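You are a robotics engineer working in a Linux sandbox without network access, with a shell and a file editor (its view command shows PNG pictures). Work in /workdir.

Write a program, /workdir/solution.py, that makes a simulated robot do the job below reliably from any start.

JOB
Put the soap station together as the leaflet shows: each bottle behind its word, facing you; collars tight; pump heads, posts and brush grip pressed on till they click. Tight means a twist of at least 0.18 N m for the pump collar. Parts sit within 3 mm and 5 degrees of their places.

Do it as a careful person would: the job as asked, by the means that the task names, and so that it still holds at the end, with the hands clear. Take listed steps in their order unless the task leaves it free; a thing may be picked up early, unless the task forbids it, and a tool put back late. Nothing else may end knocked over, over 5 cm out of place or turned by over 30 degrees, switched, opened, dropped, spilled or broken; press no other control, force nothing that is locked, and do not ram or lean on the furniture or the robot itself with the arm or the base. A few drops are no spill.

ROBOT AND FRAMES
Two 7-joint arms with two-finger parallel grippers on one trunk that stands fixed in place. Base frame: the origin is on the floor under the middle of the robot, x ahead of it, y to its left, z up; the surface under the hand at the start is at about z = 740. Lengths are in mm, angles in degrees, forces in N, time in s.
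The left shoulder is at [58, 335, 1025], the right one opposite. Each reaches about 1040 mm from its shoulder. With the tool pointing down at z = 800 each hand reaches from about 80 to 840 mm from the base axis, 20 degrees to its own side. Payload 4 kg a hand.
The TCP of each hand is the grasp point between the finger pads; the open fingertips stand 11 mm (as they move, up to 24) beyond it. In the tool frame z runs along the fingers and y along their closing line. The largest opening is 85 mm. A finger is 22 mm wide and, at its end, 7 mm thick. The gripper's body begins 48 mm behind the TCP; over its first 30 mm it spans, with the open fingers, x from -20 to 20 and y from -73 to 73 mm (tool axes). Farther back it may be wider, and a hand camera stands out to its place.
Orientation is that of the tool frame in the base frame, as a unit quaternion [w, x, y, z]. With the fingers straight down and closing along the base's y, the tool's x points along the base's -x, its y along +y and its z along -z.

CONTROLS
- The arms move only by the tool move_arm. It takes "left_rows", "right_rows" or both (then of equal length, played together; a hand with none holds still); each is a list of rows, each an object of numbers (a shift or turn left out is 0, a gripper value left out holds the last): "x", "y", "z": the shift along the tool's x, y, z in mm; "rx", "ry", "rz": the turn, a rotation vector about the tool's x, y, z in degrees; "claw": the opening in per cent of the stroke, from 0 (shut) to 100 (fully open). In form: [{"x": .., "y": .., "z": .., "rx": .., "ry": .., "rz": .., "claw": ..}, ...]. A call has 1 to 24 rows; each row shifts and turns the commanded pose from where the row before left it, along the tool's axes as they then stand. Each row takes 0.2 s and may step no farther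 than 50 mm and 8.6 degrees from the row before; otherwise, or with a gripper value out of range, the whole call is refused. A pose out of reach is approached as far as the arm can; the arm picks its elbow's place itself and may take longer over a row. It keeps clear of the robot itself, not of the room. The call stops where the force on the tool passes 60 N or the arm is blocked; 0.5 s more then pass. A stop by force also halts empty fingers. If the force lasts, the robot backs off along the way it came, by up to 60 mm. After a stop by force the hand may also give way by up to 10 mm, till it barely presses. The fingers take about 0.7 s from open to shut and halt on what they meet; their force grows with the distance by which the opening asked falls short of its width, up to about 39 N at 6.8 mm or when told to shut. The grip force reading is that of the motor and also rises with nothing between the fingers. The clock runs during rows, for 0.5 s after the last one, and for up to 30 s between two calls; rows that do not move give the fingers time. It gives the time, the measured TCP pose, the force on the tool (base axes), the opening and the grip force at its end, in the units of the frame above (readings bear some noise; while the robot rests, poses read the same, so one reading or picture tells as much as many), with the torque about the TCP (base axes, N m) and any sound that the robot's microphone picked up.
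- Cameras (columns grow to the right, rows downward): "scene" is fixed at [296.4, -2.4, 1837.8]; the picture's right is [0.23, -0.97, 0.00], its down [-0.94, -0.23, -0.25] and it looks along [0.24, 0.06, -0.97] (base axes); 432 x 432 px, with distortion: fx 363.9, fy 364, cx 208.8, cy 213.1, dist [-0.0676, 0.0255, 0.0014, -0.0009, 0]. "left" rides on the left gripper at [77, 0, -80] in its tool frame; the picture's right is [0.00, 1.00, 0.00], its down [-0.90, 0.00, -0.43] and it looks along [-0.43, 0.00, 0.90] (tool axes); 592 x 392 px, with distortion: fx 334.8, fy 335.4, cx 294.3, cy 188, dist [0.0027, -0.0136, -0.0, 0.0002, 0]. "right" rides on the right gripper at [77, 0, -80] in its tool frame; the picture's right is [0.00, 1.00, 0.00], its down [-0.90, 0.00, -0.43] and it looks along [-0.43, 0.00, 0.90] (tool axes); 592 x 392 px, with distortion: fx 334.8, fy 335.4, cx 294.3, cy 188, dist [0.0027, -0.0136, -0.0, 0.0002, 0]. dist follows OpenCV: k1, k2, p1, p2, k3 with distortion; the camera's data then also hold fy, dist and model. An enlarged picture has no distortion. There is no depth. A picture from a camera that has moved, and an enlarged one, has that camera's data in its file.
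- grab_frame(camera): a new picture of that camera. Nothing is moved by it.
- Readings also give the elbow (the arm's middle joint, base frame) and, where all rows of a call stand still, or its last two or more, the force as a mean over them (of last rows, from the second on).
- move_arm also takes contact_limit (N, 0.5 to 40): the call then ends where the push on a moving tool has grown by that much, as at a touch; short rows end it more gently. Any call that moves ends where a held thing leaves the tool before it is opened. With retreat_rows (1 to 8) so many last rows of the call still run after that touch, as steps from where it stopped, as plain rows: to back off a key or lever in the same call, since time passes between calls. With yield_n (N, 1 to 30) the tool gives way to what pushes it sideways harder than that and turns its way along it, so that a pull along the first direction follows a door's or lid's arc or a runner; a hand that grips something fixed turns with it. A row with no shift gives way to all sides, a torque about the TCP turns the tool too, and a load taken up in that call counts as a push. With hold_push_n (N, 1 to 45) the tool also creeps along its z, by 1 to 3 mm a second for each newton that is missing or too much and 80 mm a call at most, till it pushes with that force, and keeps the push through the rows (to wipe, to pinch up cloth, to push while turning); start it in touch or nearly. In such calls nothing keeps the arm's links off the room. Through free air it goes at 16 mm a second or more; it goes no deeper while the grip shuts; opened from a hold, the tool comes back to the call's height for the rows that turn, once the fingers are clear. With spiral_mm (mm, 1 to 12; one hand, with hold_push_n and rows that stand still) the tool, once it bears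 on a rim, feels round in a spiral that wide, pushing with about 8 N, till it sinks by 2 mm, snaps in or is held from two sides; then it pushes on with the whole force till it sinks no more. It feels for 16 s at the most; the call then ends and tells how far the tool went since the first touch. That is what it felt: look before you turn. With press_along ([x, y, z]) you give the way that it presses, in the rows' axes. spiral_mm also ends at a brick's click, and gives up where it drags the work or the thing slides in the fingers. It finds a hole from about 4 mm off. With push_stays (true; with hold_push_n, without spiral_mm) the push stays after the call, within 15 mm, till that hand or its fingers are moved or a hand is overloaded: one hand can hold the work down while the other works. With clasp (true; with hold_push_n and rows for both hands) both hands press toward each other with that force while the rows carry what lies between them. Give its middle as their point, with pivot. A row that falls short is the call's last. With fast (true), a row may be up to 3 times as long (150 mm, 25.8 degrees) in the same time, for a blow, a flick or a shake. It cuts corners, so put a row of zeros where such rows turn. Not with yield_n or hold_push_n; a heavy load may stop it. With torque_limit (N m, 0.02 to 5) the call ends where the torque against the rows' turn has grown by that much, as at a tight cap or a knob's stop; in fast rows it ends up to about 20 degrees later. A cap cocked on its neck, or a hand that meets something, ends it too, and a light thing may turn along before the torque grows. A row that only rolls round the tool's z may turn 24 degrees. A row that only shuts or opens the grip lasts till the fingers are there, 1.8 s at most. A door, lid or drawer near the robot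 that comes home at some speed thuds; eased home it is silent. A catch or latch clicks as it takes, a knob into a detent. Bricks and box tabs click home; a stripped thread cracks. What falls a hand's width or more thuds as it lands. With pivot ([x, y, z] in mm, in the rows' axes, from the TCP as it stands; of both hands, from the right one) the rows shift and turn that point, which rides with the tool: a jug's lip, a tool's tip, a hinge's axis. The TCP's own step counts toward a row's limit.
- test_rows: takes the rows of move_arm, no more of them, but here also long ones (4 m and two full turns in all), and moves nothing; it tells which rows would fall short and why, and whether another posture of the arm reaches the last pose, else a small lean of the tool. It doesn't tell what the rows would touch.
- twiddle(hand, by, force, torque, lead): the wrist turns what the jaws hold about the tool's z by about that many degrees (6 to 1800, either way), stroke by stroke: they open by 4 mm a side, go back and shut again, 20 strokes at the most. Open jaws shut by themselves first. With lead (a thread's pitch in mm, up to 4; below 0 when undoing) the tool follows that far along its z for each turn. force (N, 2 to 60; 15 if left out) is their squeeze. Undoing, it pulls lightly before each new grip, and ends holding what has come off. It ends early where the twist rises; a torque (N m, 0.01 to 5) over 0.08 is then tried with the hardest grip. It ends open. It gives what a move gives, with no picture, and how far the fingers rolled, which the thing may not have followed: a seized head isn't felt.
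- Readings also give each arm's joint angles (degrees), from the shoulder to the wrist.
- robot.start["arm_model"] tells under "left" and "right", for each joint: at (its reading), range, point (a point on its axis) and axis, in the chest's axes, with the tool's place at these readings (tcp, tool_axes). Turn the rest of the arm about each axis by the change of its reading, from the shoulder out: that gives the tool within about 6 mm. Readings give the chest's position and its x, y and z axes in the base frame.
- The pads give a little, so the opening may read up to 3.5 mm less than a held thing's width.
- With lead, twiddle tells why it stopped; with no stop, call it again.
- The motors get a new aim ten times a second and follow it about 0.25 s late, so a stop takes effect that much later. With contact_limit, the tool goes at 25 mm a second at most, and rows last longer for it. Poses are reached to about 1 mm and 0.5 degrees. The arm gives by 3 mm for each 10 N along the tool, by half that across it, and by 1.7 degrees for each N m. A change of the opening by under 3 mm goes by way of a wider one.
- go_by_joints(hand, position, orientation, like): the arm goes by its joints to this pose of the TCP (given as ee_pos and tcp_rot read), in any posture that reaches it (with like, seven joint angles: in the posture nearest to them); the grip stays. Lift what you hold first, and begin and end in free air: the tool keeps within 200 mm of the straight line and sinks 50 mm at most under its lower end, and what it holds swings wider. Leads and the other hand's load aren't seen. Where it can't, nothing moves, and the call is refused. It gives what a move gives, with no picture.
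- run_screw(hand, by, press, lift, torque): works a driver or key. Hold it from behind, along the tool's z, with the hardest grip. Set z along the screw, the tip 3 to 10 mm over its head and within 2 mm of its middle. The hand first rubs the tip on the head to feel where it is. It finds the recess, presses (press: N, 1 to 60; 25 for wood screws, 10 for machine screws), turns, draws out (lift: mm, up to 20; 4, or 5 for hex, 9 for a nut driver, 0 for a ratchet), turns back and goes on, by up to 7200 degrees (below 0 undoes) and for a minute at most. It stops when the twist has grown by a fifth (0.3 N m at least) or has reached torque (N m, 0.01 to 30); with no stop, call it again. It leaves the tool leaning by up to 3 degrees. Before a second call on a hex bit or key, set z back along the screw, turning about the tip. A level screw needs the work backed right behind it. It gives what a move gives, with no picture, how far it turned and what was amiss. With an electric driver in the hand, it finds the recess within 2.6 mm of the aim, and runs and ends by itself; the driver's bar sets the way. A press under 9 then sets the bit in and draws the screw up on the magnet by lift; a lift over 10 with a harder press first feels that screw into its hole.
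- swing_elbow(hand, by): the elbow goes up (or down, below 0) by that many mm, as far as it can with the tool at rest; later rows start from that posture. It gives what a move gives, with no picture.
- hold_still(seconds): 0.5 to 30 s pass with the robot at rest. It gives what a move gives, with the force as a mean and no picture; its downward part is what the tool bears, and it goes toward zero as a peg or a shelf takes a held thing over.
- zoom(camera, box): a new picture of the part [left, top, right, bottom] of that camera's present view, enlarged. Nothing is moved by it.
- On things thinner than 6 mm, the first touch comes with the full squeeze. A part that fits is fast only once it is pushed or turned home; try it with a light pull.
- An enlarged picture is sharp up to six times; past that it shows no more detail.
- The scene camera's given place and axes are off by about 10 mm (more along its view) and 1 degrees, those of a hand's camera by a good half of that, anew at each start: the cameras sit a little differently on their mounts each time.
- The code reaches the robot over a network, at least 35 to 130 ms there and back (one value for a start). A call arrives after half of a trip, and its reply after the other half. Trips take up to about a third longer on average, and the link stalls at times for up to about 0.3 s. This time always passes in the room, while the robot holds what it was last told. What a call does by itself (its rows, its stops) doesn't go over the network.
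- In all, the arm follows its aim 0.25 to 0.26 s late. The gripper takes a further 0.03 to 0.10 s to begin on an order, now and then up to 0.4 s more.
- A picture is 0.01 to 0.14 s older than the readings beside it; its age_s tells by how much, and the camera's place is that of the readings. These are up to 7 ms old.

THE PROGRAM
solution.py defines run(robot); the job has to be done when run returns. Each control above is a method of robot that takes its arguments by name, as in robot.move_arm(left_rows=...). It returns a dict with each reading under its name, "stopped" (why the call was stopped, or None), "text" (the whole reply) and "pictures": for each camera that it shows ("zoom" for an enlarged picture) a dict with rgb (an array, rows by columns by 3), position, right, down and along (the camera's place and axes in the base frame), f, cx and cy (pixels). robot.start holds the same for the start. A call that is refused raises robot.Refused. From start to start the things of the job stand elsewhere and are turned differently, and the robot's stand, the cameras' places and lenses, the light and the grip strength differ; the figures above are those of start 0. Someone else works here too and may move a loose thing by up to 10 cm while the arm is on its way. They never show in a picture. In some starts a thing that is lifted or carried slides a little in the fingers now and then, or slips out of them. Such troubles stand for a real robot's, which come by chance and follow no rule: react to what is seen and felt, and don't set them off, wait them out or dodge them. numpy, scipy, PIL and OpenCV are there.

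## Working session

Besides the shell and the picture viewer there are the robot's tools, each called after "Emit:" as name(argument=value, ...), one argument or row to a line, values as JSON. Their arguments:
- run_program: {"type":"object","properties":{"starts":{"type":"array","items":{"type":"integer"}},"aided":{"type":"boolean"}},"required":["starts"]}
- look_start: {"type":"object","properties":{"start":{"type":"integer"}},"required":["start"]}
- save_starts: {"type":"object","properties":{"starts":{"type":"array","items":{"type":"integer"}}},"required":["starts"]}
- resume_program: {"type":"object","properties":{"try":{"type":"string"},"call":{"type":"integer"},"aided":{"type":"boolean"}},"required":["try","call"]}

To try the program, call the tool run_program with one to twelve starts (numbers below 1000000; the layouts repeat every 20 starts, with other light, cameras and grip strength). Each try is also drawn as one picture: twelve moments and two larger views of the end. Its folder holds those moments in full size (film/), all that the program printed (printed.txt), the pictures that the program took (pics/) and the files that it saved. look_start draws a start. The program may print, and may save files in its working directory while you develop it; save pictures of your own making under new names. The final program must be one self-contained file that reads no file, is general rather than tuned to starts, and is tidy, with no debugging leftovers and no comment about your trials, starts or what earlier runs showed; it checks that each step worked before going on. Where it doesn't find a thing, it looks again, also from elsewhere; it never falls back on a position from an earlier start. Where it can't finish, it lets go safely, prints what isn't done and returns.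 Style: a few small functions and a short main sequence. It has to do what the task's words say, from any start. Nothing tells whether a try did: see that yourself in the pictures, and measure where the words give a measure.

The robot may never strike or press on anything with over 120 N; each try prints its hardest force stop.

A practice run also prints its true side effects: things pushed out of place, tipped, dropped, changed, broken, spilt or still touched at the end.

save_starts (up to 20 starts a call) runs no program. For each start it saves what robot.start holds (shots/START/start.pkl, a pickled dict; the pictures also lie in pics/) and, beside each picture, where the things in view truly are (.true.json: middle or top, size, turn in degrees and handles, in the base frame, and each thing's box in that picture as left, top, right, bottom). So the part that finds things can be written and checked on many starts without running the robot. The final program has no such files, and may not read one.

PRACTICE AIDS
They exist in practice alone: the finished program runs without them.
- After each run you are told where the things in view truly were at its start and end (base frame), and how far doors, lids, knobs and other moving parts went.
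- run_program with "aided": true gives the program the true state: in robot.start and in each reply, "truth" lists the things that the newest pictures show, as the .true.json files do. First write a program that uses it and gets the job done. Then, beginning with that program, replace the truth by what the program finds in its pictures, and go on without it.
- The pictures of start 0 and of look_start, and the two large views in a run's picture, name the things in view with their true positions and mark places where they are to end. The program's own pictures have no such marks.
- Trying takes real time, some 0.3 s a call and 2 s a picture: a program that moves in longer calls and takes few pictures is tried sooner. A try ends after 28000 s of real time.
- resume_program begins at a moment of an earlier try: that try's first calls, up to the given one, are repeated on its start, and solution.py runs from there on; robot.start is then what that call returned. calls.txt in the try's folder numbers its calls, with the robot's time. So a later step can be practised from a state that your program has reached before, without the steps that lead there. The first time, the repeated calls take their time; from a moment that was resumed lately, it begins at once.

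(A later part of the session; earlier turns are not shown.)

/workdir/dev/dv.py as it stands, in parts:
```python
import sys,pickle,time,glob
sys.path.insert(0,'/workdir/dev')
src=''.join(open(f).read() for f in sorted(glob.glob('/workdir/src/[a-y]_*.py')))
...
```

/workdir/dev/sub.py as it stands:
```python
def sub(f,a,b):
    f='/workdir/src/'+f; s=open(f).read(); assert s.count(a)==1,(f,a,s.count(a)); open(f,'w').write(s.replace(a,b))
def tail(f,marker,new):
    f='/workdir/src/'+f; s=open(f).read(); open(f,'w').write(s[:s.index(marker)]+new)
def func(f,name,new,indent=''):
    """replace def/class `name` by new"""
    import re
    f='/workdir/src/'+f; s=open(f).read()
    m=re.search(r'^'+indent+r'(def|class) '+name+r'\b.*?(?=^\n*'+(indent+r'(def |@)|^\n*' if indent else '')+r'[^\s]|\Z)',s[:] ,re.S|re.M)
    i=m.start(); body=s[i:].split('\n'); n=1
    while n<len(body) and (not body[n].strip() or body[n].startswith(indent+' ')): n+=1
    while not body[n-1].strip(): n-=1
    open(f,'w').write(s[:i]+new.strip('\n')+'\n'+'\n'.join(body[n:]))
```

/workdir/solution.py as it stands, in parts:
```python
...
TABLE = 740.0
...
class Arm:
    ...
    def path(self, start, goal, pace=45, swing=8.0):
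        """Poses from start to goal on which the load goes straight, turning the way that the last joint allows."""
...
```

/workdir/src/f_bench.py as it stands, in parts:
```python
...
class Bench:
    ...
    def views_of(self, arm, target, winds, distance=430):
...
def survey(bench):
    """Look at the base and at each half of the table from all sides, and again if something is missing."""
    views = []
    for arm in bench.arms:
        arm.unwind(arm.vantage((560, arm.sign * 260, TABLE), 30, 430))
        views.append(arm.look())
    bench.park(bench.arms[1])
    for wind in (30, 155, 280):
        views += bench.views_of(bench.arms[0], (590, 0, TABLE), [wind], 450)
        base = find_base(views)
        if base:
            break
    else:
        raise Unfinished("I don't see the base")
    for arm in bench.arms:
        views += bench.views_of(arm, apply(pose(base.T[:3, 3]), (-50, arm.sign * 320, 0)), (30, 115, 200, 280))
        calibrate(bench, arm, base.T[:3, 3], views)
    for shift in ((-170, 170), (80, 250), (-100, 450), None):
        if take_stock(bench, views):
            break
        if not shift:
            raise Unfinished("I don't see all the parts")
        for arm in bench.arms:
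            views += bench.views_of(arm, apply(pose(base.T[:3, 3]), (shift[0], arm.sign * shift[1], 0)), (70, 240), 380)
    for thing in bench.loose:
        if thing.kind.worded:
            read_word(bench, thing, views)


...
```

Emit:
run_program(
  starts=[220,236,301,302,303,304,305,306,307,308,309,310],
  aided=true,
)

```text
start 220: the program ran to its end; ended at 116 s after 45 calls; force stops 0; side effects: none; picture: runs/030_start220/film.png
truly, at the start (base frame, mm): soap station base middle [623.0, 30.0, 764.0], turned -90.0 degrees; white soap bottle middle [574.0, 335.0, 795.0], turned 15.0 degrees; pump insert middle [679.0, 325.0, 810.0], turned 97.0 degrees; teal soap bottle middle [463.0, 220.0, 795.0], turned -170.0 degrees; pump insert middle [687.0, 265.0, 810.0], turned 97.0 degrees; sponge divider middle [601.0, -188.0, 783.0], turned -94.0 degrees; sponge grate middle [510.0, -423.0, 754.0], turned -113.0 degrees; brush head middle [408.0, 51.0, 762.0], turned 24.0 degrees; cloth rail middle [413.0, -363.0, 746.0], turned 82.0 degrees; pump collar middle [639.0, 431.0, 749.0], turned -13.0 degrees; pump head middle [429.0, -166.0, 749.0], turned 79.0 degrees; rail post middle [597.0, -248.0, 811.0], turned 86.0 degrees; pump collar middle [573.0, 224.0, 749.0], turned 167.0 degrees; pump head middle [425.0, 346.0, 749.0], turned -5.0 degrees; rail post middle [593.0, -301.0, 811.0], turned 86.0 degrees; brush grip middle [735.0, 64.0, 756.0], turned 121.0 degrees
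truly, at the end (base frame, mm): soap station base middle [623.0, 30.0, 764.0], turned -90.0 degrees; white soap bottle middle [574.0, 335.0, 795.0], turned 15.0 degrees; pump insert middle [679.0, 325.0, 810.0], turned 97.0 degrees; teal soap bottle middle [463.0, 220.0, 795.0], turned -170.0 degrees; pump insert middle [687.0, 265.0, 810.0], turned 97.0 degrees; sponge divider middle [601.0, -188.0, 783.0], turned -94.0 degrees; sponge grate middle [510.0, -423.0, 754.0], turned -113.0 degrees; brush head middle [408.0, 51.0, 762.0], turned 24.0 degrees; cloth rail middle [413.0, -363.0, 746.0], turned 82.0 degrees; pump collar middle [639.0, 431.0, 749.0], turned -13.0 degrees; pump head middle [429.0, -166.0, 749.0], turned 79.0 degrees; rail post middle [597.0, -248.0, 811.0], turned 86.0 degrees; pump collar middle [573.0, 224.0, 749.0], turned 167.0 degrees; pump head middle [425.0, 346.0, 749.0], turned -5.0 degrees; rail post middle [593.0, -301.0, 811.0], turned 86.0 degrees; brush grip middle [735.0, 64.0, 756.0], turned 121.0 degrees
truly, parts that move: pizza box lid flap turns from 90 (shut) to 0 (open) degrees: 0 at the start, 0 to 0 on the way, 0 at the end

start 236: the program ran to its end; ended at 151 s after 59 calls; force stops 0; side effects: none; picture: runs/030_start236/film.png
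truly, at the start (base frame, mm): soap station base middle [636.0, 0.0, 764.0], turned 91.0 degrees; white soap bottle middle [581.0, 454.0, 795.0], turned -107.0 degrees; pump insert middle [674.0, 316.0, 810.0], turned 90.0 degrees; teal soap bottle middle [521.0, 204.0, 795.0], turned 104.0 degrees; pump insert middle [674.0, 256.0, 810.0], turned 90.0 degrees; sponge divider middle [663.0, -242.0, 783.0], turned -93.0 degrees; sponge grate middle [446.0, -432.0, 754.0], turned 133.0 degrees; brush head middle [529.0, -287.0, 762.0], turned -180.0 degrees; cloth rail middle [419.0, -187.0, 746.0], turned -99.0 degrees; pump collar middle [464.0, 438.0, 749.0], turned -107.0 degrees; pump head middle [491.0, -91.0, 749.0], turned 36.0 degrees; rail post middle [660.0, -302.0, 811.0], turned 87.0 degrees; pump collar middle [440.0, 242.0, 749.0], turned 101.0 degrees; pump head middle [395.0, -27.0, 749.0], turned 11.0 degrees; rail post middle [657.0, -355.0, 811.0], turned 87.0 degrees; brush grip middle [488.0, 6.0, 756.0], turned -120.0 degrees
truly, at the end (base frame, mm): soap station base middle [636.0, 0.0, 764.0], turned 91.0 degrees; white soap bottle middle [581.0, 454.0, 795.0], turned -107.0 degrees; pump insert middle [674.0, 316.0, 810.0], turned 90.0 degrees; teal soap bottle middle [521.0, 204.0, 795.0], turned 104.0 degrees; pump insert middle [674.0, 256.0, 810.0], turned 90.0 degrees; sponge divider middle [663.0, -242.0, 783.0], turned -93.0 degrees; sponge grate middle [446.0, -432.0, 754.0], turned 133.0 degrees; brush head middle [529.0, -287.0, 762.0], turned -180.0 degrees; cloth rail middle [419.0, -187.0, 746.0], turned -99.0 degrees; pump collar middle [464.0, 438.0, 749.0], turned -107.0 degrees; pump head middle [491.0, -91.0, 749.0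], turned 36.0 degrees; rail post middle [660.0, -302.0, 811.0], turned 87.0 degrees; pump collar middle [440.0, 242.0, 749.0], turned 101.0 degrees; pump head middle [395.0, -27.0, 749.0], turned 11.0 degrees; rail post middle [657.0, -355.0, 811.0], turned 87.0 degrees; brush grip middle [488.0, 6.0, 756.0], turned -120.0 degrees

start 301: the program ran to its end; ended at 136 s after 54 calls; force stops 0; side effects: none; picture: runs/030_start301/film.png
truly, at the start (base frame, mm): soap station base middle [554.0, 12.0, 764.0], turned -93.0 degrees; white soap bottle middle [353.0, 459.0, 795.0], turned -76.0 degrees; pump insert middle [563.0, 367.0, 810.0], turned 90.0 degrees; teal soap bottle middle [452.0, 297.0, 795.0], turned 45.0 degrees; pump insert middle [563.0, 307.0, 810.0], turned 90.0 degrees; sponge divider middle [510.0, -196.0, 783.0], turned -99.0 degrees; sponge grate middle [463.0, -458.0, 754.0], turned -154.0 degrees; brush head middle [322.0, 6.0, 762.0], turned 82.0 degrees; cloth rail middle [384.0, -98.0, 746.0], turned 161.0 degrees; pump collar middle [691.0, 216.0, 749.0], turned 149.0 degrees; pump head middle [439.0, 97.0, 749.0], turned 133.0 degrees; rail post middle [500.0, -255.0, 811.0], turned 81.0 degrees; pump collar middle [325.0, 322.0, 749.0], turned -130.0 degrees; pump head middle [443.0, 177.0, 749.0], turned 10.0 degrees; rail post middle [491.0, -308.0, 811.0], turned 81.0 degrees; brush grip middle [583.0, -388.0, 756.0], turned 50.0 degrees
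truly, at the end (base frame, mm): soap station base middle [554.0, 12.0, 764.0], turned -93.0 degrees; white soap bottle middle [353.0, 459.0, 795.0], turned -76.0 degrees; pump insert middle [563.0, 367.0, 810.0], turned 90.0 degrees; teal soap bottle middle [452.0, 297.0, 795.0], turned 45.0 degrees; pump insert middle [563.0, 307.0, 810.0], turned 90.0 degrees; sponge divider middle [510.0, -196.0, 783.0], turned -99.0 degrees; sponge grate middle [463.0, -458.0, 754.0], turned -154.0 degrees; brush head middle [322.0, 6.0, 762.0], turned 82.0 degrees; cloth rail middle [384.0, -98.0, 746.0], turned 161.0 degrees; pump collar middle [691.0, 216.0, 749.0], turned 149.0 degrees; pump head middle [439.0, 97.0, 749.0], turned 133.0 degrees; rail post middle [500.0, -255.0, 811.0], turned 81.0 degrees; pump collar middle [325.0, 322.0, 749.0], turned -130.0 degrees; pump head middle [443.0, 177.0, 749.0], turned 10.0 degrees; rail post middle [491.0, -308.0, 811.0], turned 81.0 degrees; brush grip middle [583.0, -388.0, 756.0], turned 50.0 degrees

start 302: the program ran to its end; ended at 137 s after 55 calls; force stops 0; side effects: none; picture: runs/030_start302/film.png
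truly, at the start (base frame, mm): soap station base middle [523.0, -19.0, 764.0], turned -90.0 degrees; white soap bottle middle [512.0, 372.0, 795.0], turned -108.0 degrees; pump insert middle [616.0, 309.0, 810.0], turned 125.0 degrees; teal soap bottle middle [336.0, 176.0, 795.0], turned -35.0 degrees; pump insert middle [651.0, 260.0, 810.0], turned 125.0 degrees; sponge divider middle [502.0, -244.0, 783.0], turned -106.0 degrees; sponge grate middle [474.0, -460.0, 754.0], turned 106.0 degrees; brush head middle [372.0, -262.0, 762.0], turned 97.0 degrees; cloth rail middle [371.0, -20.0, 746.0], turned -60.0 degrees; pump collar middle [278.0, -26.0, 749.0], turned -6.0 degrees; pump head middle [417.0, 170.0, 749.0], turned -6.0 degrees; rail post middle [486.0, -302.0, 811.0], turned 74.0 degrees; pump collar middle [288.0, -170.0, 749.0], turned 148.0 degrees; pump head middle [334.0, 101.0, 749.0], turned -68.0 degrees; rail post middle [471.0, -353.0, 811.0], turned 74.0 degrees; brush grip middle [330.0, -386.0, 756.0], turned -69.0 degrees
truly, at the end (base frame, mm): soap station base middle [523.0, -19.0, 764.0], turned -90.0 degrees; white soap bottle middle [512.0, 372.0, 795.0], turned -108.0 degrees; pump insert middle [616.0, 309.0, 810.0], turned 125.0 degrees; teal soap bottle middle [336.0, 176.0, 795.0], turned -35.0 degrees; pump insert middle [651.0, 260.0, 810.0], turned 125.0 degrees; sponge divider middle [502.0, -244.0, 783.0], turned -106.0 degrees; sponge grate middle [474.0, -460.0, 754.0], turned 106.0 degrees; brush head middle [372.0, -262.0, 762.0], turned 97.0 degrees; cloth rail middle [371.0, -20.0, 746.0], turned -60.0 degrees; pump collar middle [278.0, -26.0, 749.0], turned -6.0 degrees; pump head middle [417.0, 170.0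, 749.0], turned -6.0 degrees; rail post middle [486.0, -302.0, 811.0], turned 74.0 degrees; pump collar middle [288.0, -170.0, 749.0], turned 148.0 degrees; pump head middle [334.0, 101.0, 749.0], turned -68.0 degrees; rail post middle [471.0, -353.0, 811.0], turned 74.0 degrees; brush grip middle [330.0, -386.0, 756.0], turned -69.0 degrees

start 303: the program ran to its end; ended at 129 s after 45 calls; force stops 0; side effects: none; picture: runs/030_start303/film.png
truly, at the start (base frame, mm): soap station base middle [549.0, 114.0, 764.0], turned 79.0 degrees; white soap bottle middle [441.0, 507.0, 795.0], turned -60.0 degrees; pump insert middle [646.0, 444.0, 810.0], turned 88.0 degrees; teal soap bottle middle [523.0, 336.0, 795.0], turned -93.0 degrees; pump insert middle [643.0, 384.0, 810.0], turned 88.0 degrees; sponge divider middle [519.0, -108.0, 783.0], turned -92.0 degrees; sponge grate middle [391.0, -361.0, 754.0], turned 156.0 degrees; brush head middle [404.0, 57.0, 762.0], turned -113.0 degrees; cloth rail middle [355.0, -183.0, 746.0], turned -107.0 degrees; pump collar middle [551.0, 414.0, 749.0], turned 73.0 degrees; pump head middle [376.0, 465.0, 749.0], turned -2.0 degrees; rail post middle [517.0, -168.0, 811.0], turned 88.0 degrees; pump collar middle [381.0, -16.0, 749.0], turned 129.0 degrees; pump head middle [339.0, 366.0, 749.0], turned 160.0 degrees; rail post middle [515.0, -221.0, 811.0], turned 88.0 degrees; brush grip middle [388.0, 177.0, 756.0], turned -166.0 degrees
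truly, at the end (base frame, mm): soap station base middle [549.0, 114.0, 764.0], turned 79.0 degrees; white soap bottle middle [441.0, 507.0, 795.0], turned -60.0 degrees; pump insert middle [646.0, 444.0, 810.0], turned 88.0 degrees; teal soap bottle middle [523.0, 336.0, 795.0], turned -93.0 degrees; pump insert middle [643.0, 384.0, 810.0], turned 88.0 degrees; sponge divider middle [519.0, -108.0, 783.0], turned -92.0 degrees; sponge grate middle [391.0, -361.0, 754.0], turned 156.0 degrees; brush head middle [404.0, 57.0, 762.0], turned -113.0 degrees; cloth rail middle [355.0, -183.0, 746.0], turned -107.0 degrees; pump collar middle [551.0, 414.0, 749.0], turned 73.0 degrees; pump head middle [376.0, 465.0, 749.0], turned -2.0 degrees; rail post middle [517.0, -168.0, 811.0], turned 88.0 degrees; pump collar middle [381.0, -16.0, 749.0], turned 129.0 degrees; pump head middle [339.0, 366.0, 749.0], turned 160.0 degrees; rail post middle [515.0, -221.0, 811.0], turned 88.0 degrees; brush grip middle [388.0, 177.0, 756.0], turned -166.0 degrees
truly, parts that move: pizza box lid flap turns from 90 (shut) to 0 (open) degrees: 0 at the start, 0 to 0 on the way, 0 at the end

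start 304: the program ran to its end; ended at 128 s after 43 calls; force stops 0; side effects: none; picture: runs/030_start304/film.png
truly, at the start (base frame, mm): soap station base middle [532.0, -63.0, 764.0], turned 91.0 degrees; white soap bottle middle [446.0, 358.0, 795.0], turned -51.0 degrees; pump insert middle [521.0, 208.0, 810.0], turned 88.0 degrees; teal soap bottle middle [418.0, 156.0, 795.0], turned -10.0 degrees; pump insert middle [518.0, 148.0, 810.0], turned 88.0 degrees; sponge divider middle [599.0, -302.0, 783.0], turned -83.0 degrees; sponge grate middle [544.0, -569.0, 754.0], turned 120.0 degrees; brush head middle [364.0, -226.0, 762.0], turned 153.0 degrees; cloth rail middle [308.0, -383.0, 746.0], turned -85.0 degrees; pump collar middle [314.0, 10.0, 749.0], turned 49.0 degrees; pump head middle [362.0, -72.0, 749.0], turned -95.0 degrees; rail post middle [607.0, -361.0, 811.0], turned 97.0 degrees; pump collar middle [310.0, 352.0, 749.0], turned 42.0 degrees; pump head middle [389.0, 37.0, 749.0], turned 61.0 degrees; rail post middle [613.0, -414.0, 811.0], turned 97.0 degrees; brush grip middle [378.0, -350.0, 756.0], turned 74.0 degrees
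truly, at the end (base frame, mm): soap station base middle [532.0, -63.0, 764.0], turned 91.0 degrees; white soap bottle middle [446.0, 358.0, 795.0], turned -51.0 degrees; pump insert middle [521.0, 208.0, 810.0], turned 88.0 degrees; teal soap bottle middle [418.0, 156.0, 795.0], turned -10.0 degrees; pump insert middle [518.0, 148.0, 810.0], turned 88.0 degrees; sponge divider middle [599.0, -302.0, 783.0], turned -83.0 degrees; sponge grate middle [544.0, -569.0, 754.0], turned 120.0 degrees; brush head middle [364.0, -226.0, 762.0], turned 153.0 degrees; cloth rail middle [308.0, -383.0, 746.0], turned -85.0 degrees; pump collar middle [314.0, 10.0, 749.0], turned 49.0 degrees; pump head middle [362.0, -72.0, 749.0], turned -95.0 degrees; rail post middle [607.0, -361.0, 811.0], turned 97.0 degrees; pump collar middle [310.0, 352.0, 749.0], turned 42.0 degrees; pump head middle [389.0, 37.0, 749.0], turned 61.0 degrees; rail post middle [613.0, -414.0, 811.0], turned 97.0 degrees; brush grip middle [378.0, -350.0, 756.0], turned 74.0 degrees

start 305: the program ran to its end; ended at 141 s after 55 calls; force stops 0; side effects: none; picture: runs/030_start305/film.png
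truly, at the start (base frame, mm): soap station base middle [598.0, -48.0, 764.0], turned -93.0 degrees; white soap bottle middle [386.0, 325.0, 795.0], turned -65.0 degrees; pump insert middle [596.0, 238.0, 810.0], turned 109.0 degrees; teal soap bottle middle [437.0, 224.0, 795.0], turned 82.0 degrees; pump insert middle [615.0, 181.0, 810.0], turned 109.0 degrees; sponge divider middle [604.0, -249.0, 783.0], turned -89.0 degrees; sponge grate middle [379.0, -463.0, 754.0], turned -42.0 degrees; brush head middle [500.0, -455.0, 762.0], turned 99.0 degrees; cloth rail middle [422.0, -272.0, 746.0], turned 167.0 degrees; pump collar middle [646.0, 348.0, 749.0], turned -152.0 degrees; pump head middle [357.0, 64.0, 749.0], turned 174.0 degrees; rail post middle [604.0, -309.0, 811.0], turned 91.0 degrees; pump collar middle [482.0, 90.0, 749.0], turned -73.0 degrees; pump head middle [344.0, 199.0, 749.0], turned 90.0 degrees; rail post middle [605.0, -362.0, 811.0], turned 91.0 degrees; brush grip middle [468.0, -131.0, 756.0], turned 172.0 degrees
truly, at the end (base frame, mm): soap station base middle [598.0, -48.0, 764.0], turned -93.0 degrees; white soap bottle middle [386.0, 325.0, 795.0], turned -65.0 degrees; pump insert middle [596.0, 238.0, 810.0], turned 109.0 degrees; teal soap bottle middle [437.0, 224.0, 795.0], turned 82.0 degrees; pump insert middle [615.0, 181.0, 810.0], turned 109.0 degrees; sponge divider middle [604.0, -249.0, 783.0], turned -89.0 degrees; sponge grate middle [379.0, -463.0, 754.0], turned -42.0 degrees; brush head middle [500.0, -455.0, 762.0], turned 99.0 degrees; cloth rail middle [422.0, -272.0, 746.0], turned 167.0 degrees; pump collar middle [646.0, 348.0, 749.0], turned -152.0 degrees; pump head middle [357.0, 64.0,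 749.0], turned 174.0 degrees; rail post middle [604.0, -309.0, 811.0], turned 91.0 degrees; pump collar middle [482.0, 90.0, 749.0], turned -73.0 degrees; pump head middle [344.0, 199.0, 749.0], turned 90.0 degrees; rail post middle [605.0, -362.0, 811.0], turned 91.0 degrees; brush grip middle [468.0, -131.0, 756.0], turned 172.0 degrees
truly, parts that move: pizza box lid flap turns from 90 (shut) to 0 (open) degrees: 0 at the start, 0 to 0 on the way, 0 at the end; pizza box lid turns from 90 (shut) to 0 (open) degrees: 0 at the start, 0 to 0 on the way, 0 at the end

start 306: the program ran to its end; ended at 130 s after 52 calls; force stops 0; side effects: none; picture: runs/030_start306/film.png
truly, at the start (base frame, mm): soap station base middle [618.0, 54.0, 764.0], turned -88.0 degrees; white soap bottle middle [443.0, 435.0, 795.0], turned -173.0 degrees; pump insert middle [664.0, 332.0, 810.0], turned 105.0 degrees; teal soap bottle middle [550.0, 279.0, 795.0], turned -48.0 degrees; pump insert middle [680.0, 274.0, 810.0], turned 105.0 degrees; sponge divider middle [679.0, -209.0, 783.0], turned -78.0 degrees; sponge grate middle [485.0, -381.0, 754.0], turned 135.0 degrees; brush head middle [509.0, -217.0, 762.0], turned -124.0 degrees; cloth rail middle [446.0, 14.0, 746.0], turned 46.0 degrees; pump collar middle [466.0, 172.0, 749.0], turned -99.0 degrees; pump head middle [487.0, 351.0, 749.0], turned -97.0 degrees; rail post middle [691.0, -267.0, 811.0], turned 102.0 degrees; pump collar middle [408.0, 148.0, 749.0], turned 131.0 degrees; pump head middle [737.0, -25.0, 749.0], turned -178.0 degrees; rail post middle [702.0, -319.0, 811.0], turned 102.0 degrees; brush grip middle [740.0, 99.0, 756.0], turned -80.0 degrees
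truly, at the end (base frame, mm): soap station base middle [618.0, 54.0, 764.0], turned -88.0 degrees; white soap bottle middle [443.0, 435.0, 795.0], turned -173.0 degrees; pump insert middle [664.0, 332.0, 810.0], turned 105.0 degrees; teal soap bottle middle [550.0, 279.0, 795.0], turned -48.0 degrees; pump insert middle [680.0, 274.0, 810.0], turned 105.0 degrees; sponge divider middle [679.0, -209.0, 783.0], turned -78.0 degrees; sponge grate middle [485.0, -381.0, 754.0], turned 135.0 degrees; brush head middle [509.0, -217.0, 762.0], turned -124.0 degrees; cloth rail middle [446.0, 14.0, 746.0], turned 46.0 degrees; pump collar middle [466.0, 172.0, 749.0], turned -99.0 degrees; pump head middle [487.0, 351.0, 749.0], turned -97.0 degrees; rail post middle [691.0, -267.0, 811.0], turned 102.0 degrees; pump collar middle [408.0, 148.0, 749.0], turned 131.0 degrees; pump head middle [737.0, -25.0, 749.0], turned -178.0 degrees; rail post middle [702.0, -319.0, 811.0], turned 102.0 degrees; brush grip middle [740.0, 99.0, 756.0], turned -80.0 degrees

start 307: the program ran to its end; ended at 122 s after 45 calls; force stops 0; side effects: none; picture: runs/030_start307/film.png
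truly, at the start (base frame, mm): soap station base middle [613.0, 0.0, 764.0], turned -92.0 degrees; white soap bottle middle [474.0, 321.0, 795.0], turned 24.0 degrees; pump insert middle [607.0, 276.0, 810.0], turned 85.0 degrees; teal soap bottle middle [459.0, 181.0, 795.0], turned 37.0 degrees; pump insert middle [602.0, 217.0, 810.0], turned 85.0 degrees; sponge divider middle [630.0, -293.0, 783.0], turned -97.0 degrees; sponge grate middle [484.0, -427.0, 754.0], turned 165.0 degrees; brush head middle [418.0, -276.0, 762.0], turned -80.0 degrees; cloth rail middle [394.0, -136.0, 746.0], turned 123.0 degrees; pump collar middle [433.0, 85.0, 749.0], turned -167.0 degrees; pump head middle [394.0, 289.0, 749.0], turned 118.0 degrees; rail post middle [623.0, -352.0, 811.0], turned 83.0 degrees; pump collar middle [491.0, -241.0, 749.0], turned 13.0 degrees; pump head middle [341.0, 123.0, 749.0], turned -12.0 degrees; rail post middle [616.0, -405.0, 811.0], turned 83.0 degrees; brush grip middle [352.0, -400.0, 756.0], turned 67.0 degrees
truly, at the end (base frame, mm): soap station base middle [613.0, 0.0, 764.0], turned -92.0 degrees; white soap bottle middle [474.0, 321.0, 795.0], turned 24.0 degrees; pump insert middle [607.0, 276.0, 810.0], turned 85.0 degrees; teal soap bottle middle [459.0, 181.0, 795.0], turned 37.0 degrees; pump insert middle [602.0, 217.0, 810.0], turned 85.0 degrees; sponge divider middle [630.0, -293.0, 783.0], turned -97.0 degrees; sponge grate middle [484.0, -427.0, 754.0], turned 165.0 degrees; brush head middle [418.0, -276.0, 762.0], turned -80.0 degrees; cloth rail middle [394.0, -136.0, 746.0], turned 123.0 degrees; pump collar middle [433.0, 85.0, 749.0], turned -167.0 degrees; pump head middle [394.0, 289.0, 749.0],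 turned 118.0 degrees; rail post middle [623.0, -352.0, 811.0], turned 83.0 degrees; pump collar middle [491.0, -241.0, 749.0], turned 13.0 degrees; pump head middle [341.0, 123.0, 749.0], turned -12.0 degrees; rail post middle [616.0, -405.0, 811.0], turned 83.0 degrees; brush grip middle [352.0, -400.0, 756.0], turned 67.0 degrees

start 308: the program ran to its end; ended at 147 s after 58 calls; force stops 0; side effects: none; picture: runs/030_start308/film.png
truly, at the start (base frame, mm): soap station base middle [555.0, 153.0, 764.0], turned -92.0 degrees; white soap bottle middle [405.0, 545.0, 795.0], turned -125.0 degrees; pump insert middle [565.0, 461.0, 810.0], turned 98.0 degrees; teal soap bottle middle [386.0, 393.0, 795.0], turned -96.0 degrees; pump insert middle [573.0, 402.0, 810.0], turned 98.0 degrees; sponge divider middle [580.0, -62.0, 783.0], turned -103.0 degrees; sponge grate middle [339.0, -339.0, 754.0], turned -77.0 degrees; brush head middle [394.0, -69.0, 762.0], turned 179.0 degrees; cloth rail middle [281.0, -175.0, 746.0], turned 85.0 degrees; pump collar middle [332.0, 293.0, 749.0], turned 37.0 degrees; pump head middle [474.0, 350.0, 749.0], turned 133.0 degrees; rail post middle [567.0, -120.0, 811.0], turned 77.0 degrees; pump collar middle [308.0, -35.0, 749.0], turned -177.0 degrees; pump head middle [398.0, 317.0, 749.0], turned 139.0 degrees; rail post middle [556.0, -172.0, 811.0], turned 77.0 degrees; brush grip middle [342.0, -135.0, 756.0], turned -15.0 degrees
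truly, at the end (base frame, mm): soap station base middle [555.0, 153.0, 764.0], turned -92.0 degrees; white soap bottle middle [405.0, 545.0, 795.0], turned -125.0 degrees; pump insert middle [565.0, 461.0, 810.0], turned 98.0 degrees; teal soap bottle middle [386.0, 393.0, 795.0], turned -96.0 degrees; pump insert middle [573.0, 402.0, 810.0], turned 98.0 degrees; sponge divider middle [580.0, -62.0, 783.0], turned -103.0 degrees; sponge grate middle [339.0, -339.0, 754.0], turned -77.0 degrees; brush head middle [394.0, -69.0, 762.0], turned 179.0 degrees; cloth rail middle [281.0, -175.0, 746.0], turned 85.0 degrees; pump collar middle [332.0, 293.0, 749.0], turned 37.0 degrees; pump head middle [474.0, 350.0, 749.0], turned 133.0 degrees; rail post middle [567.0, -120.0, 811.0], turned 77.0 degrees; pump collar middle [308.0, -35.0, 749.0], turned -177.0 degrees; pump head middle [398.0, 317.0, 749.0], turned 139.0 degrees; rail post middle [556.0, -172.0, 811.0], turned 77.0 degrees; brush grip middle [342.0, -135.0, 756.0], turned -15.0 degrees

start 309: the program ran to its end; ended at 120 s after 50 calls; force stops 0; side effects: none; picture: runs/030_start309/film.png
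truly, at the start (base frame, mm): soap station base middle [475.0, -22.0, 764.0], turned 178.0 degrees; white soap bottle middle [323.0, 366.0, 795.0], turned -178.0 degrees; pump insert middle [610.0, 189.0, 810.0], turned 89.0 degrees; teal soap bottle middle [498.0, 115.0, 795.0], turned 41.0 degrees; pump insert middle [609.0, 129.0, 810.0], turned 89.0 degrees; sponge divider middle [521.0, -319.0, 783.0], turned -100.0 degrees; sponge grate middle [367.0, -437.0, 754.0], turned 121.0 degrees; brush head middle [505.0, -152.0, 762.0], turned 120.0 degrees; cloth rail middle [297.0, -286.0, 746.0], turned -74.0 degrees; pump collar middle [418.0, 261.0, 749.0], turned -74.0 degrees; pump head middle [297.0, 156.0, 749.0], turned -133.0 degrees; rail post middle [510.0, -378.0, 811.0], turned 80.0 degrees; pump collar middle [286.0, -54.0, 749.0], turned 4.0 degrees; pump head middle [388.0, -155.0, 749.0], turned -163.0 degrees; rail post middle [501.0, -430.0, 811.0], turned 80.0 degrees; brush grip middle [393.0, -263.0, 756.0], turned 154.0 degrees
truly, at the end (base frame, mm): soap station base middle [475.0, -22.0, 764.0], turned 178.0 degrees; white soap bottle middle [323.0, 366.0, 795.0], turned -178.0 degrees; pump insert middle [610.0, 189.0, 810.0], turned 89.0 degrees; teal soap bottle middle [498.0, 115.0, 795.0], turned 41.0 degrees; pump insert middle [609.0, 129.0, 810.0], turned 89.0 degrees; sponge divider middle [521.0, -319.0, 783.0], turned -100.0 degrees; sponge grate middle [367.0, -437.0, 754.0], turned 121.0 degrees; brush head middle [505.0, -152.0, 762.0], turned 120.0 degrees; cloth rail middle [297.0, -286.0, 746.0], turned -74.0 degrees; pump collar middle [418.0, 261.0, 749.0], turned -74.0 degrees; pump head middle [297.0, 156.0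, 749.0], turned -133.0 degrees; rail post middle [510.0, -378.0, 811.0], turned 80.0 degrees; pump collar middle [286.0, -54.0, 749.0], turned 4.0 degrees; pump head middle [388.0, -155.0, 749.0], turned -163.0 degrees; rail post middle [501.0, -430.0, 811.0], turned 80.0 degrees; brush grip middle [393.0, -263.0, 756.0], turned 154.0 degrees

start 310: the program ran to its end; ended at 127 s after 50 calls; force stops 0; side effects: none; picture: runs/030_start310/film.png
truly, at the start (base frame, mm): soap station base middle [531.0, 14.0, 764.0], turned -86.0 degrees; white soap bottle middle [440.0, 348.0, 795.0], turned 42.0 degrees; pump insert middle [555.0, 330.0, 810.0], turned 90.0 degrees; teal soap bottle middle [377.0, 224.0, 795.0], turned -138.0 degrees; pump insert middle [555.0, 270.0, 810.0], turned 90.0 degrees; sponge divider middle [554.0, -198.0, 783.0], turned -95.0 degrees; sponge grate middle [381.0, -445.0, 754.0], turned 71.0 degrees; brush head middle [644.0, -417.0, 762.0], turned 89.0 degrees; cloth rail middle [392.0, -280.0, 746.0], turned 39.0 degrees; pump collar middle [740.0, 323.0, 749.0], turned 134.0 degrees; pump head middle [399.0, 71.0, 749.0], turned 112.0 degrees; rail post middle [549.0, -258.0, 811.0], turned 85.0 degrees; pump collar middle [413.0, -61.0, 749.0], turned 145.0 degrees; pump head middle [289.0, 85.0, 749.0], turned -58.0 degrees; rail post middle [544.0, -311.0, 811.0], turned 85.0 degrees; brush grip middle [378.0, -151.0, 756.0], turned -3.0 degrees
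truly, at the end (base frame, mm): soap station base middle [531.0, 14.0, 764.0], turned -86.0 degrees; white soap bottle middle [440.0, 348.0, 795.0], turned 42.0 degrees; pump insert middle [555.0, 330.0, 810.0], turned 90.0 degrees; teal soap bottle middle [377.0, 224.0, 795.0], turned -138.0 degrees; pump insert middle [555.0, 270.0, 810.0], turned 90.0 degrees; sponge divider middle [554.0, -198.0, 783.0], turned -95.0 degrees; sponge grate middle [381.0, -445.0, 754.0], turned 71.0 degrees; brush head middle [644.0, -417.0, 762.0], turned 89.0 degrees; cloth rail middle [392.0, -280.0, 746.0], turned 39.0 degrees; pump collar middle [740.0, 323.0, 749.0], turned 134.0 degrees; pump head middle [399.0, 71.0, 749.0], turned 112.0 degrees; rail post middle [549.0, -258.0, 811.0], turned 85.0 degrees; pump collar middle [413.0, -61.0, 749.0], turned 145.0 degrees; pump head middle [289.0, 85.0, 749.0], turned -58.0 degrees; rail post middle [544.0, -311.0, 811.0], turned 85.0 degrees; brush grip middle [378.0, -151.0, 756.0], turned -3.0 degrees
truly, parts that move: pizza box lid flap turns from 90 (shut) to 0 (open) degrees: 0 at the start, 0 to 0 on the way, 0 at the end; pizza box lid turns from 90 (shut) to 0 (open) degrees: 0 at the start, 0 to 0 on the way, 0 at the end; pizza box right lid wing turns from 90 (shut) to 0 (open) degrees: 0 at the start, 0 to 0 on the way, 0 at the end
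```

```bash
cd /workdir; python dev/sv.py 030
```

```text
220 116s b[0.25,0.13,0.44] 0.82/4mm 0.80/18mm n16 score 0.35 HEAD share 0.53 TEAL off 1.7 DIVIDER T0.73/-173:-3 W0.20/14:-0 w2 
236 151s b[0.14,0.2,0.38] 0.79/14mm 0.81/6mm n16 score 0.39 HEAD share 0.56 TEAL off 2.0 WHITE T0.29/103:-1 W0.30/-106:0 w5 
301 136s b[0.19,0.14,0.39] 0.84/3mm 0.85/8mm n16 score 0.38 POST share 0.67 TEAL off 1.5 POST T0.41/42:-3 W0.33/-77:-1 w4 
302 137s b[0.1,0.15,0.44] 0.83/8mm 0.78/10mm n16 score 0.36 HEAD share 0.57 COLLAR off 1.7 GRATE T0.46/-35:-0 W0.35/-108:0 w5 
303 129s b[0.35,0.4] 0.84/3mm 0.83/15mm n16 score 0.38 HEAD share 0.64 TEAL off 2.2 GRATE T0.35/-92:0 W0.15/-60:0 w2 
304 128s b[0.07,0.24,0.4] 0.79/8mm 0.84/15mm n16 score 0.32 HEAD share 0.65 COLLAR off 2.6 GRATE T0.77/-9:1 W0.14/-52:-1 w2 
305 141s b[0.1,0.24,0.41] 0.85/7mm 0.84/7mm n16 score 0.32 HEAD share 0.71 HEAD off 1.1 GRATE T0.65/82:-0 W0.39/-65:-0 w4 
306 130s b[0.22,0.06,0.29] 0.85/10mm 0.79/12mm n16 score 0.40 HEAD share 0.71 DIVIDER off 1.5 TEAL T0.88/-49:-1 W0.39/-173:-0 w3 
307 122s b[0.18,0.16,0.31] 0.85/8mm 0.84/3mm n16 score 0.43 HEAD share 0.67 TEAL off 1.4 DIVIDER T0.60/37:0 W0.19/24:-0 w2 
308 147s b[0.44,0.45] 0.86/8mm 0.80/5mm n16 score 0.41 INSERT share 0.63 DIVIDER off 2.2 WHITE T0.45/-95:1 W0.43/-126:-1 w5 
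309 120s b[0.05,0.07,0.17] 0.80/11mm 0.84/3mm n16 score 0.40 HEAD share 0.62 BRUSH off 2.8 GRATE T0.74/40:-0 W0.33/-177:1 w3 
310 127s b[0.16,0.15,0.31] 0.81/7mm 0.79/6mm n16 score 0.36 HEAD share 0.61 TEAL off 1.8 COLLAR T0.65/-136:2 W0.14/42:-0 w3 
```

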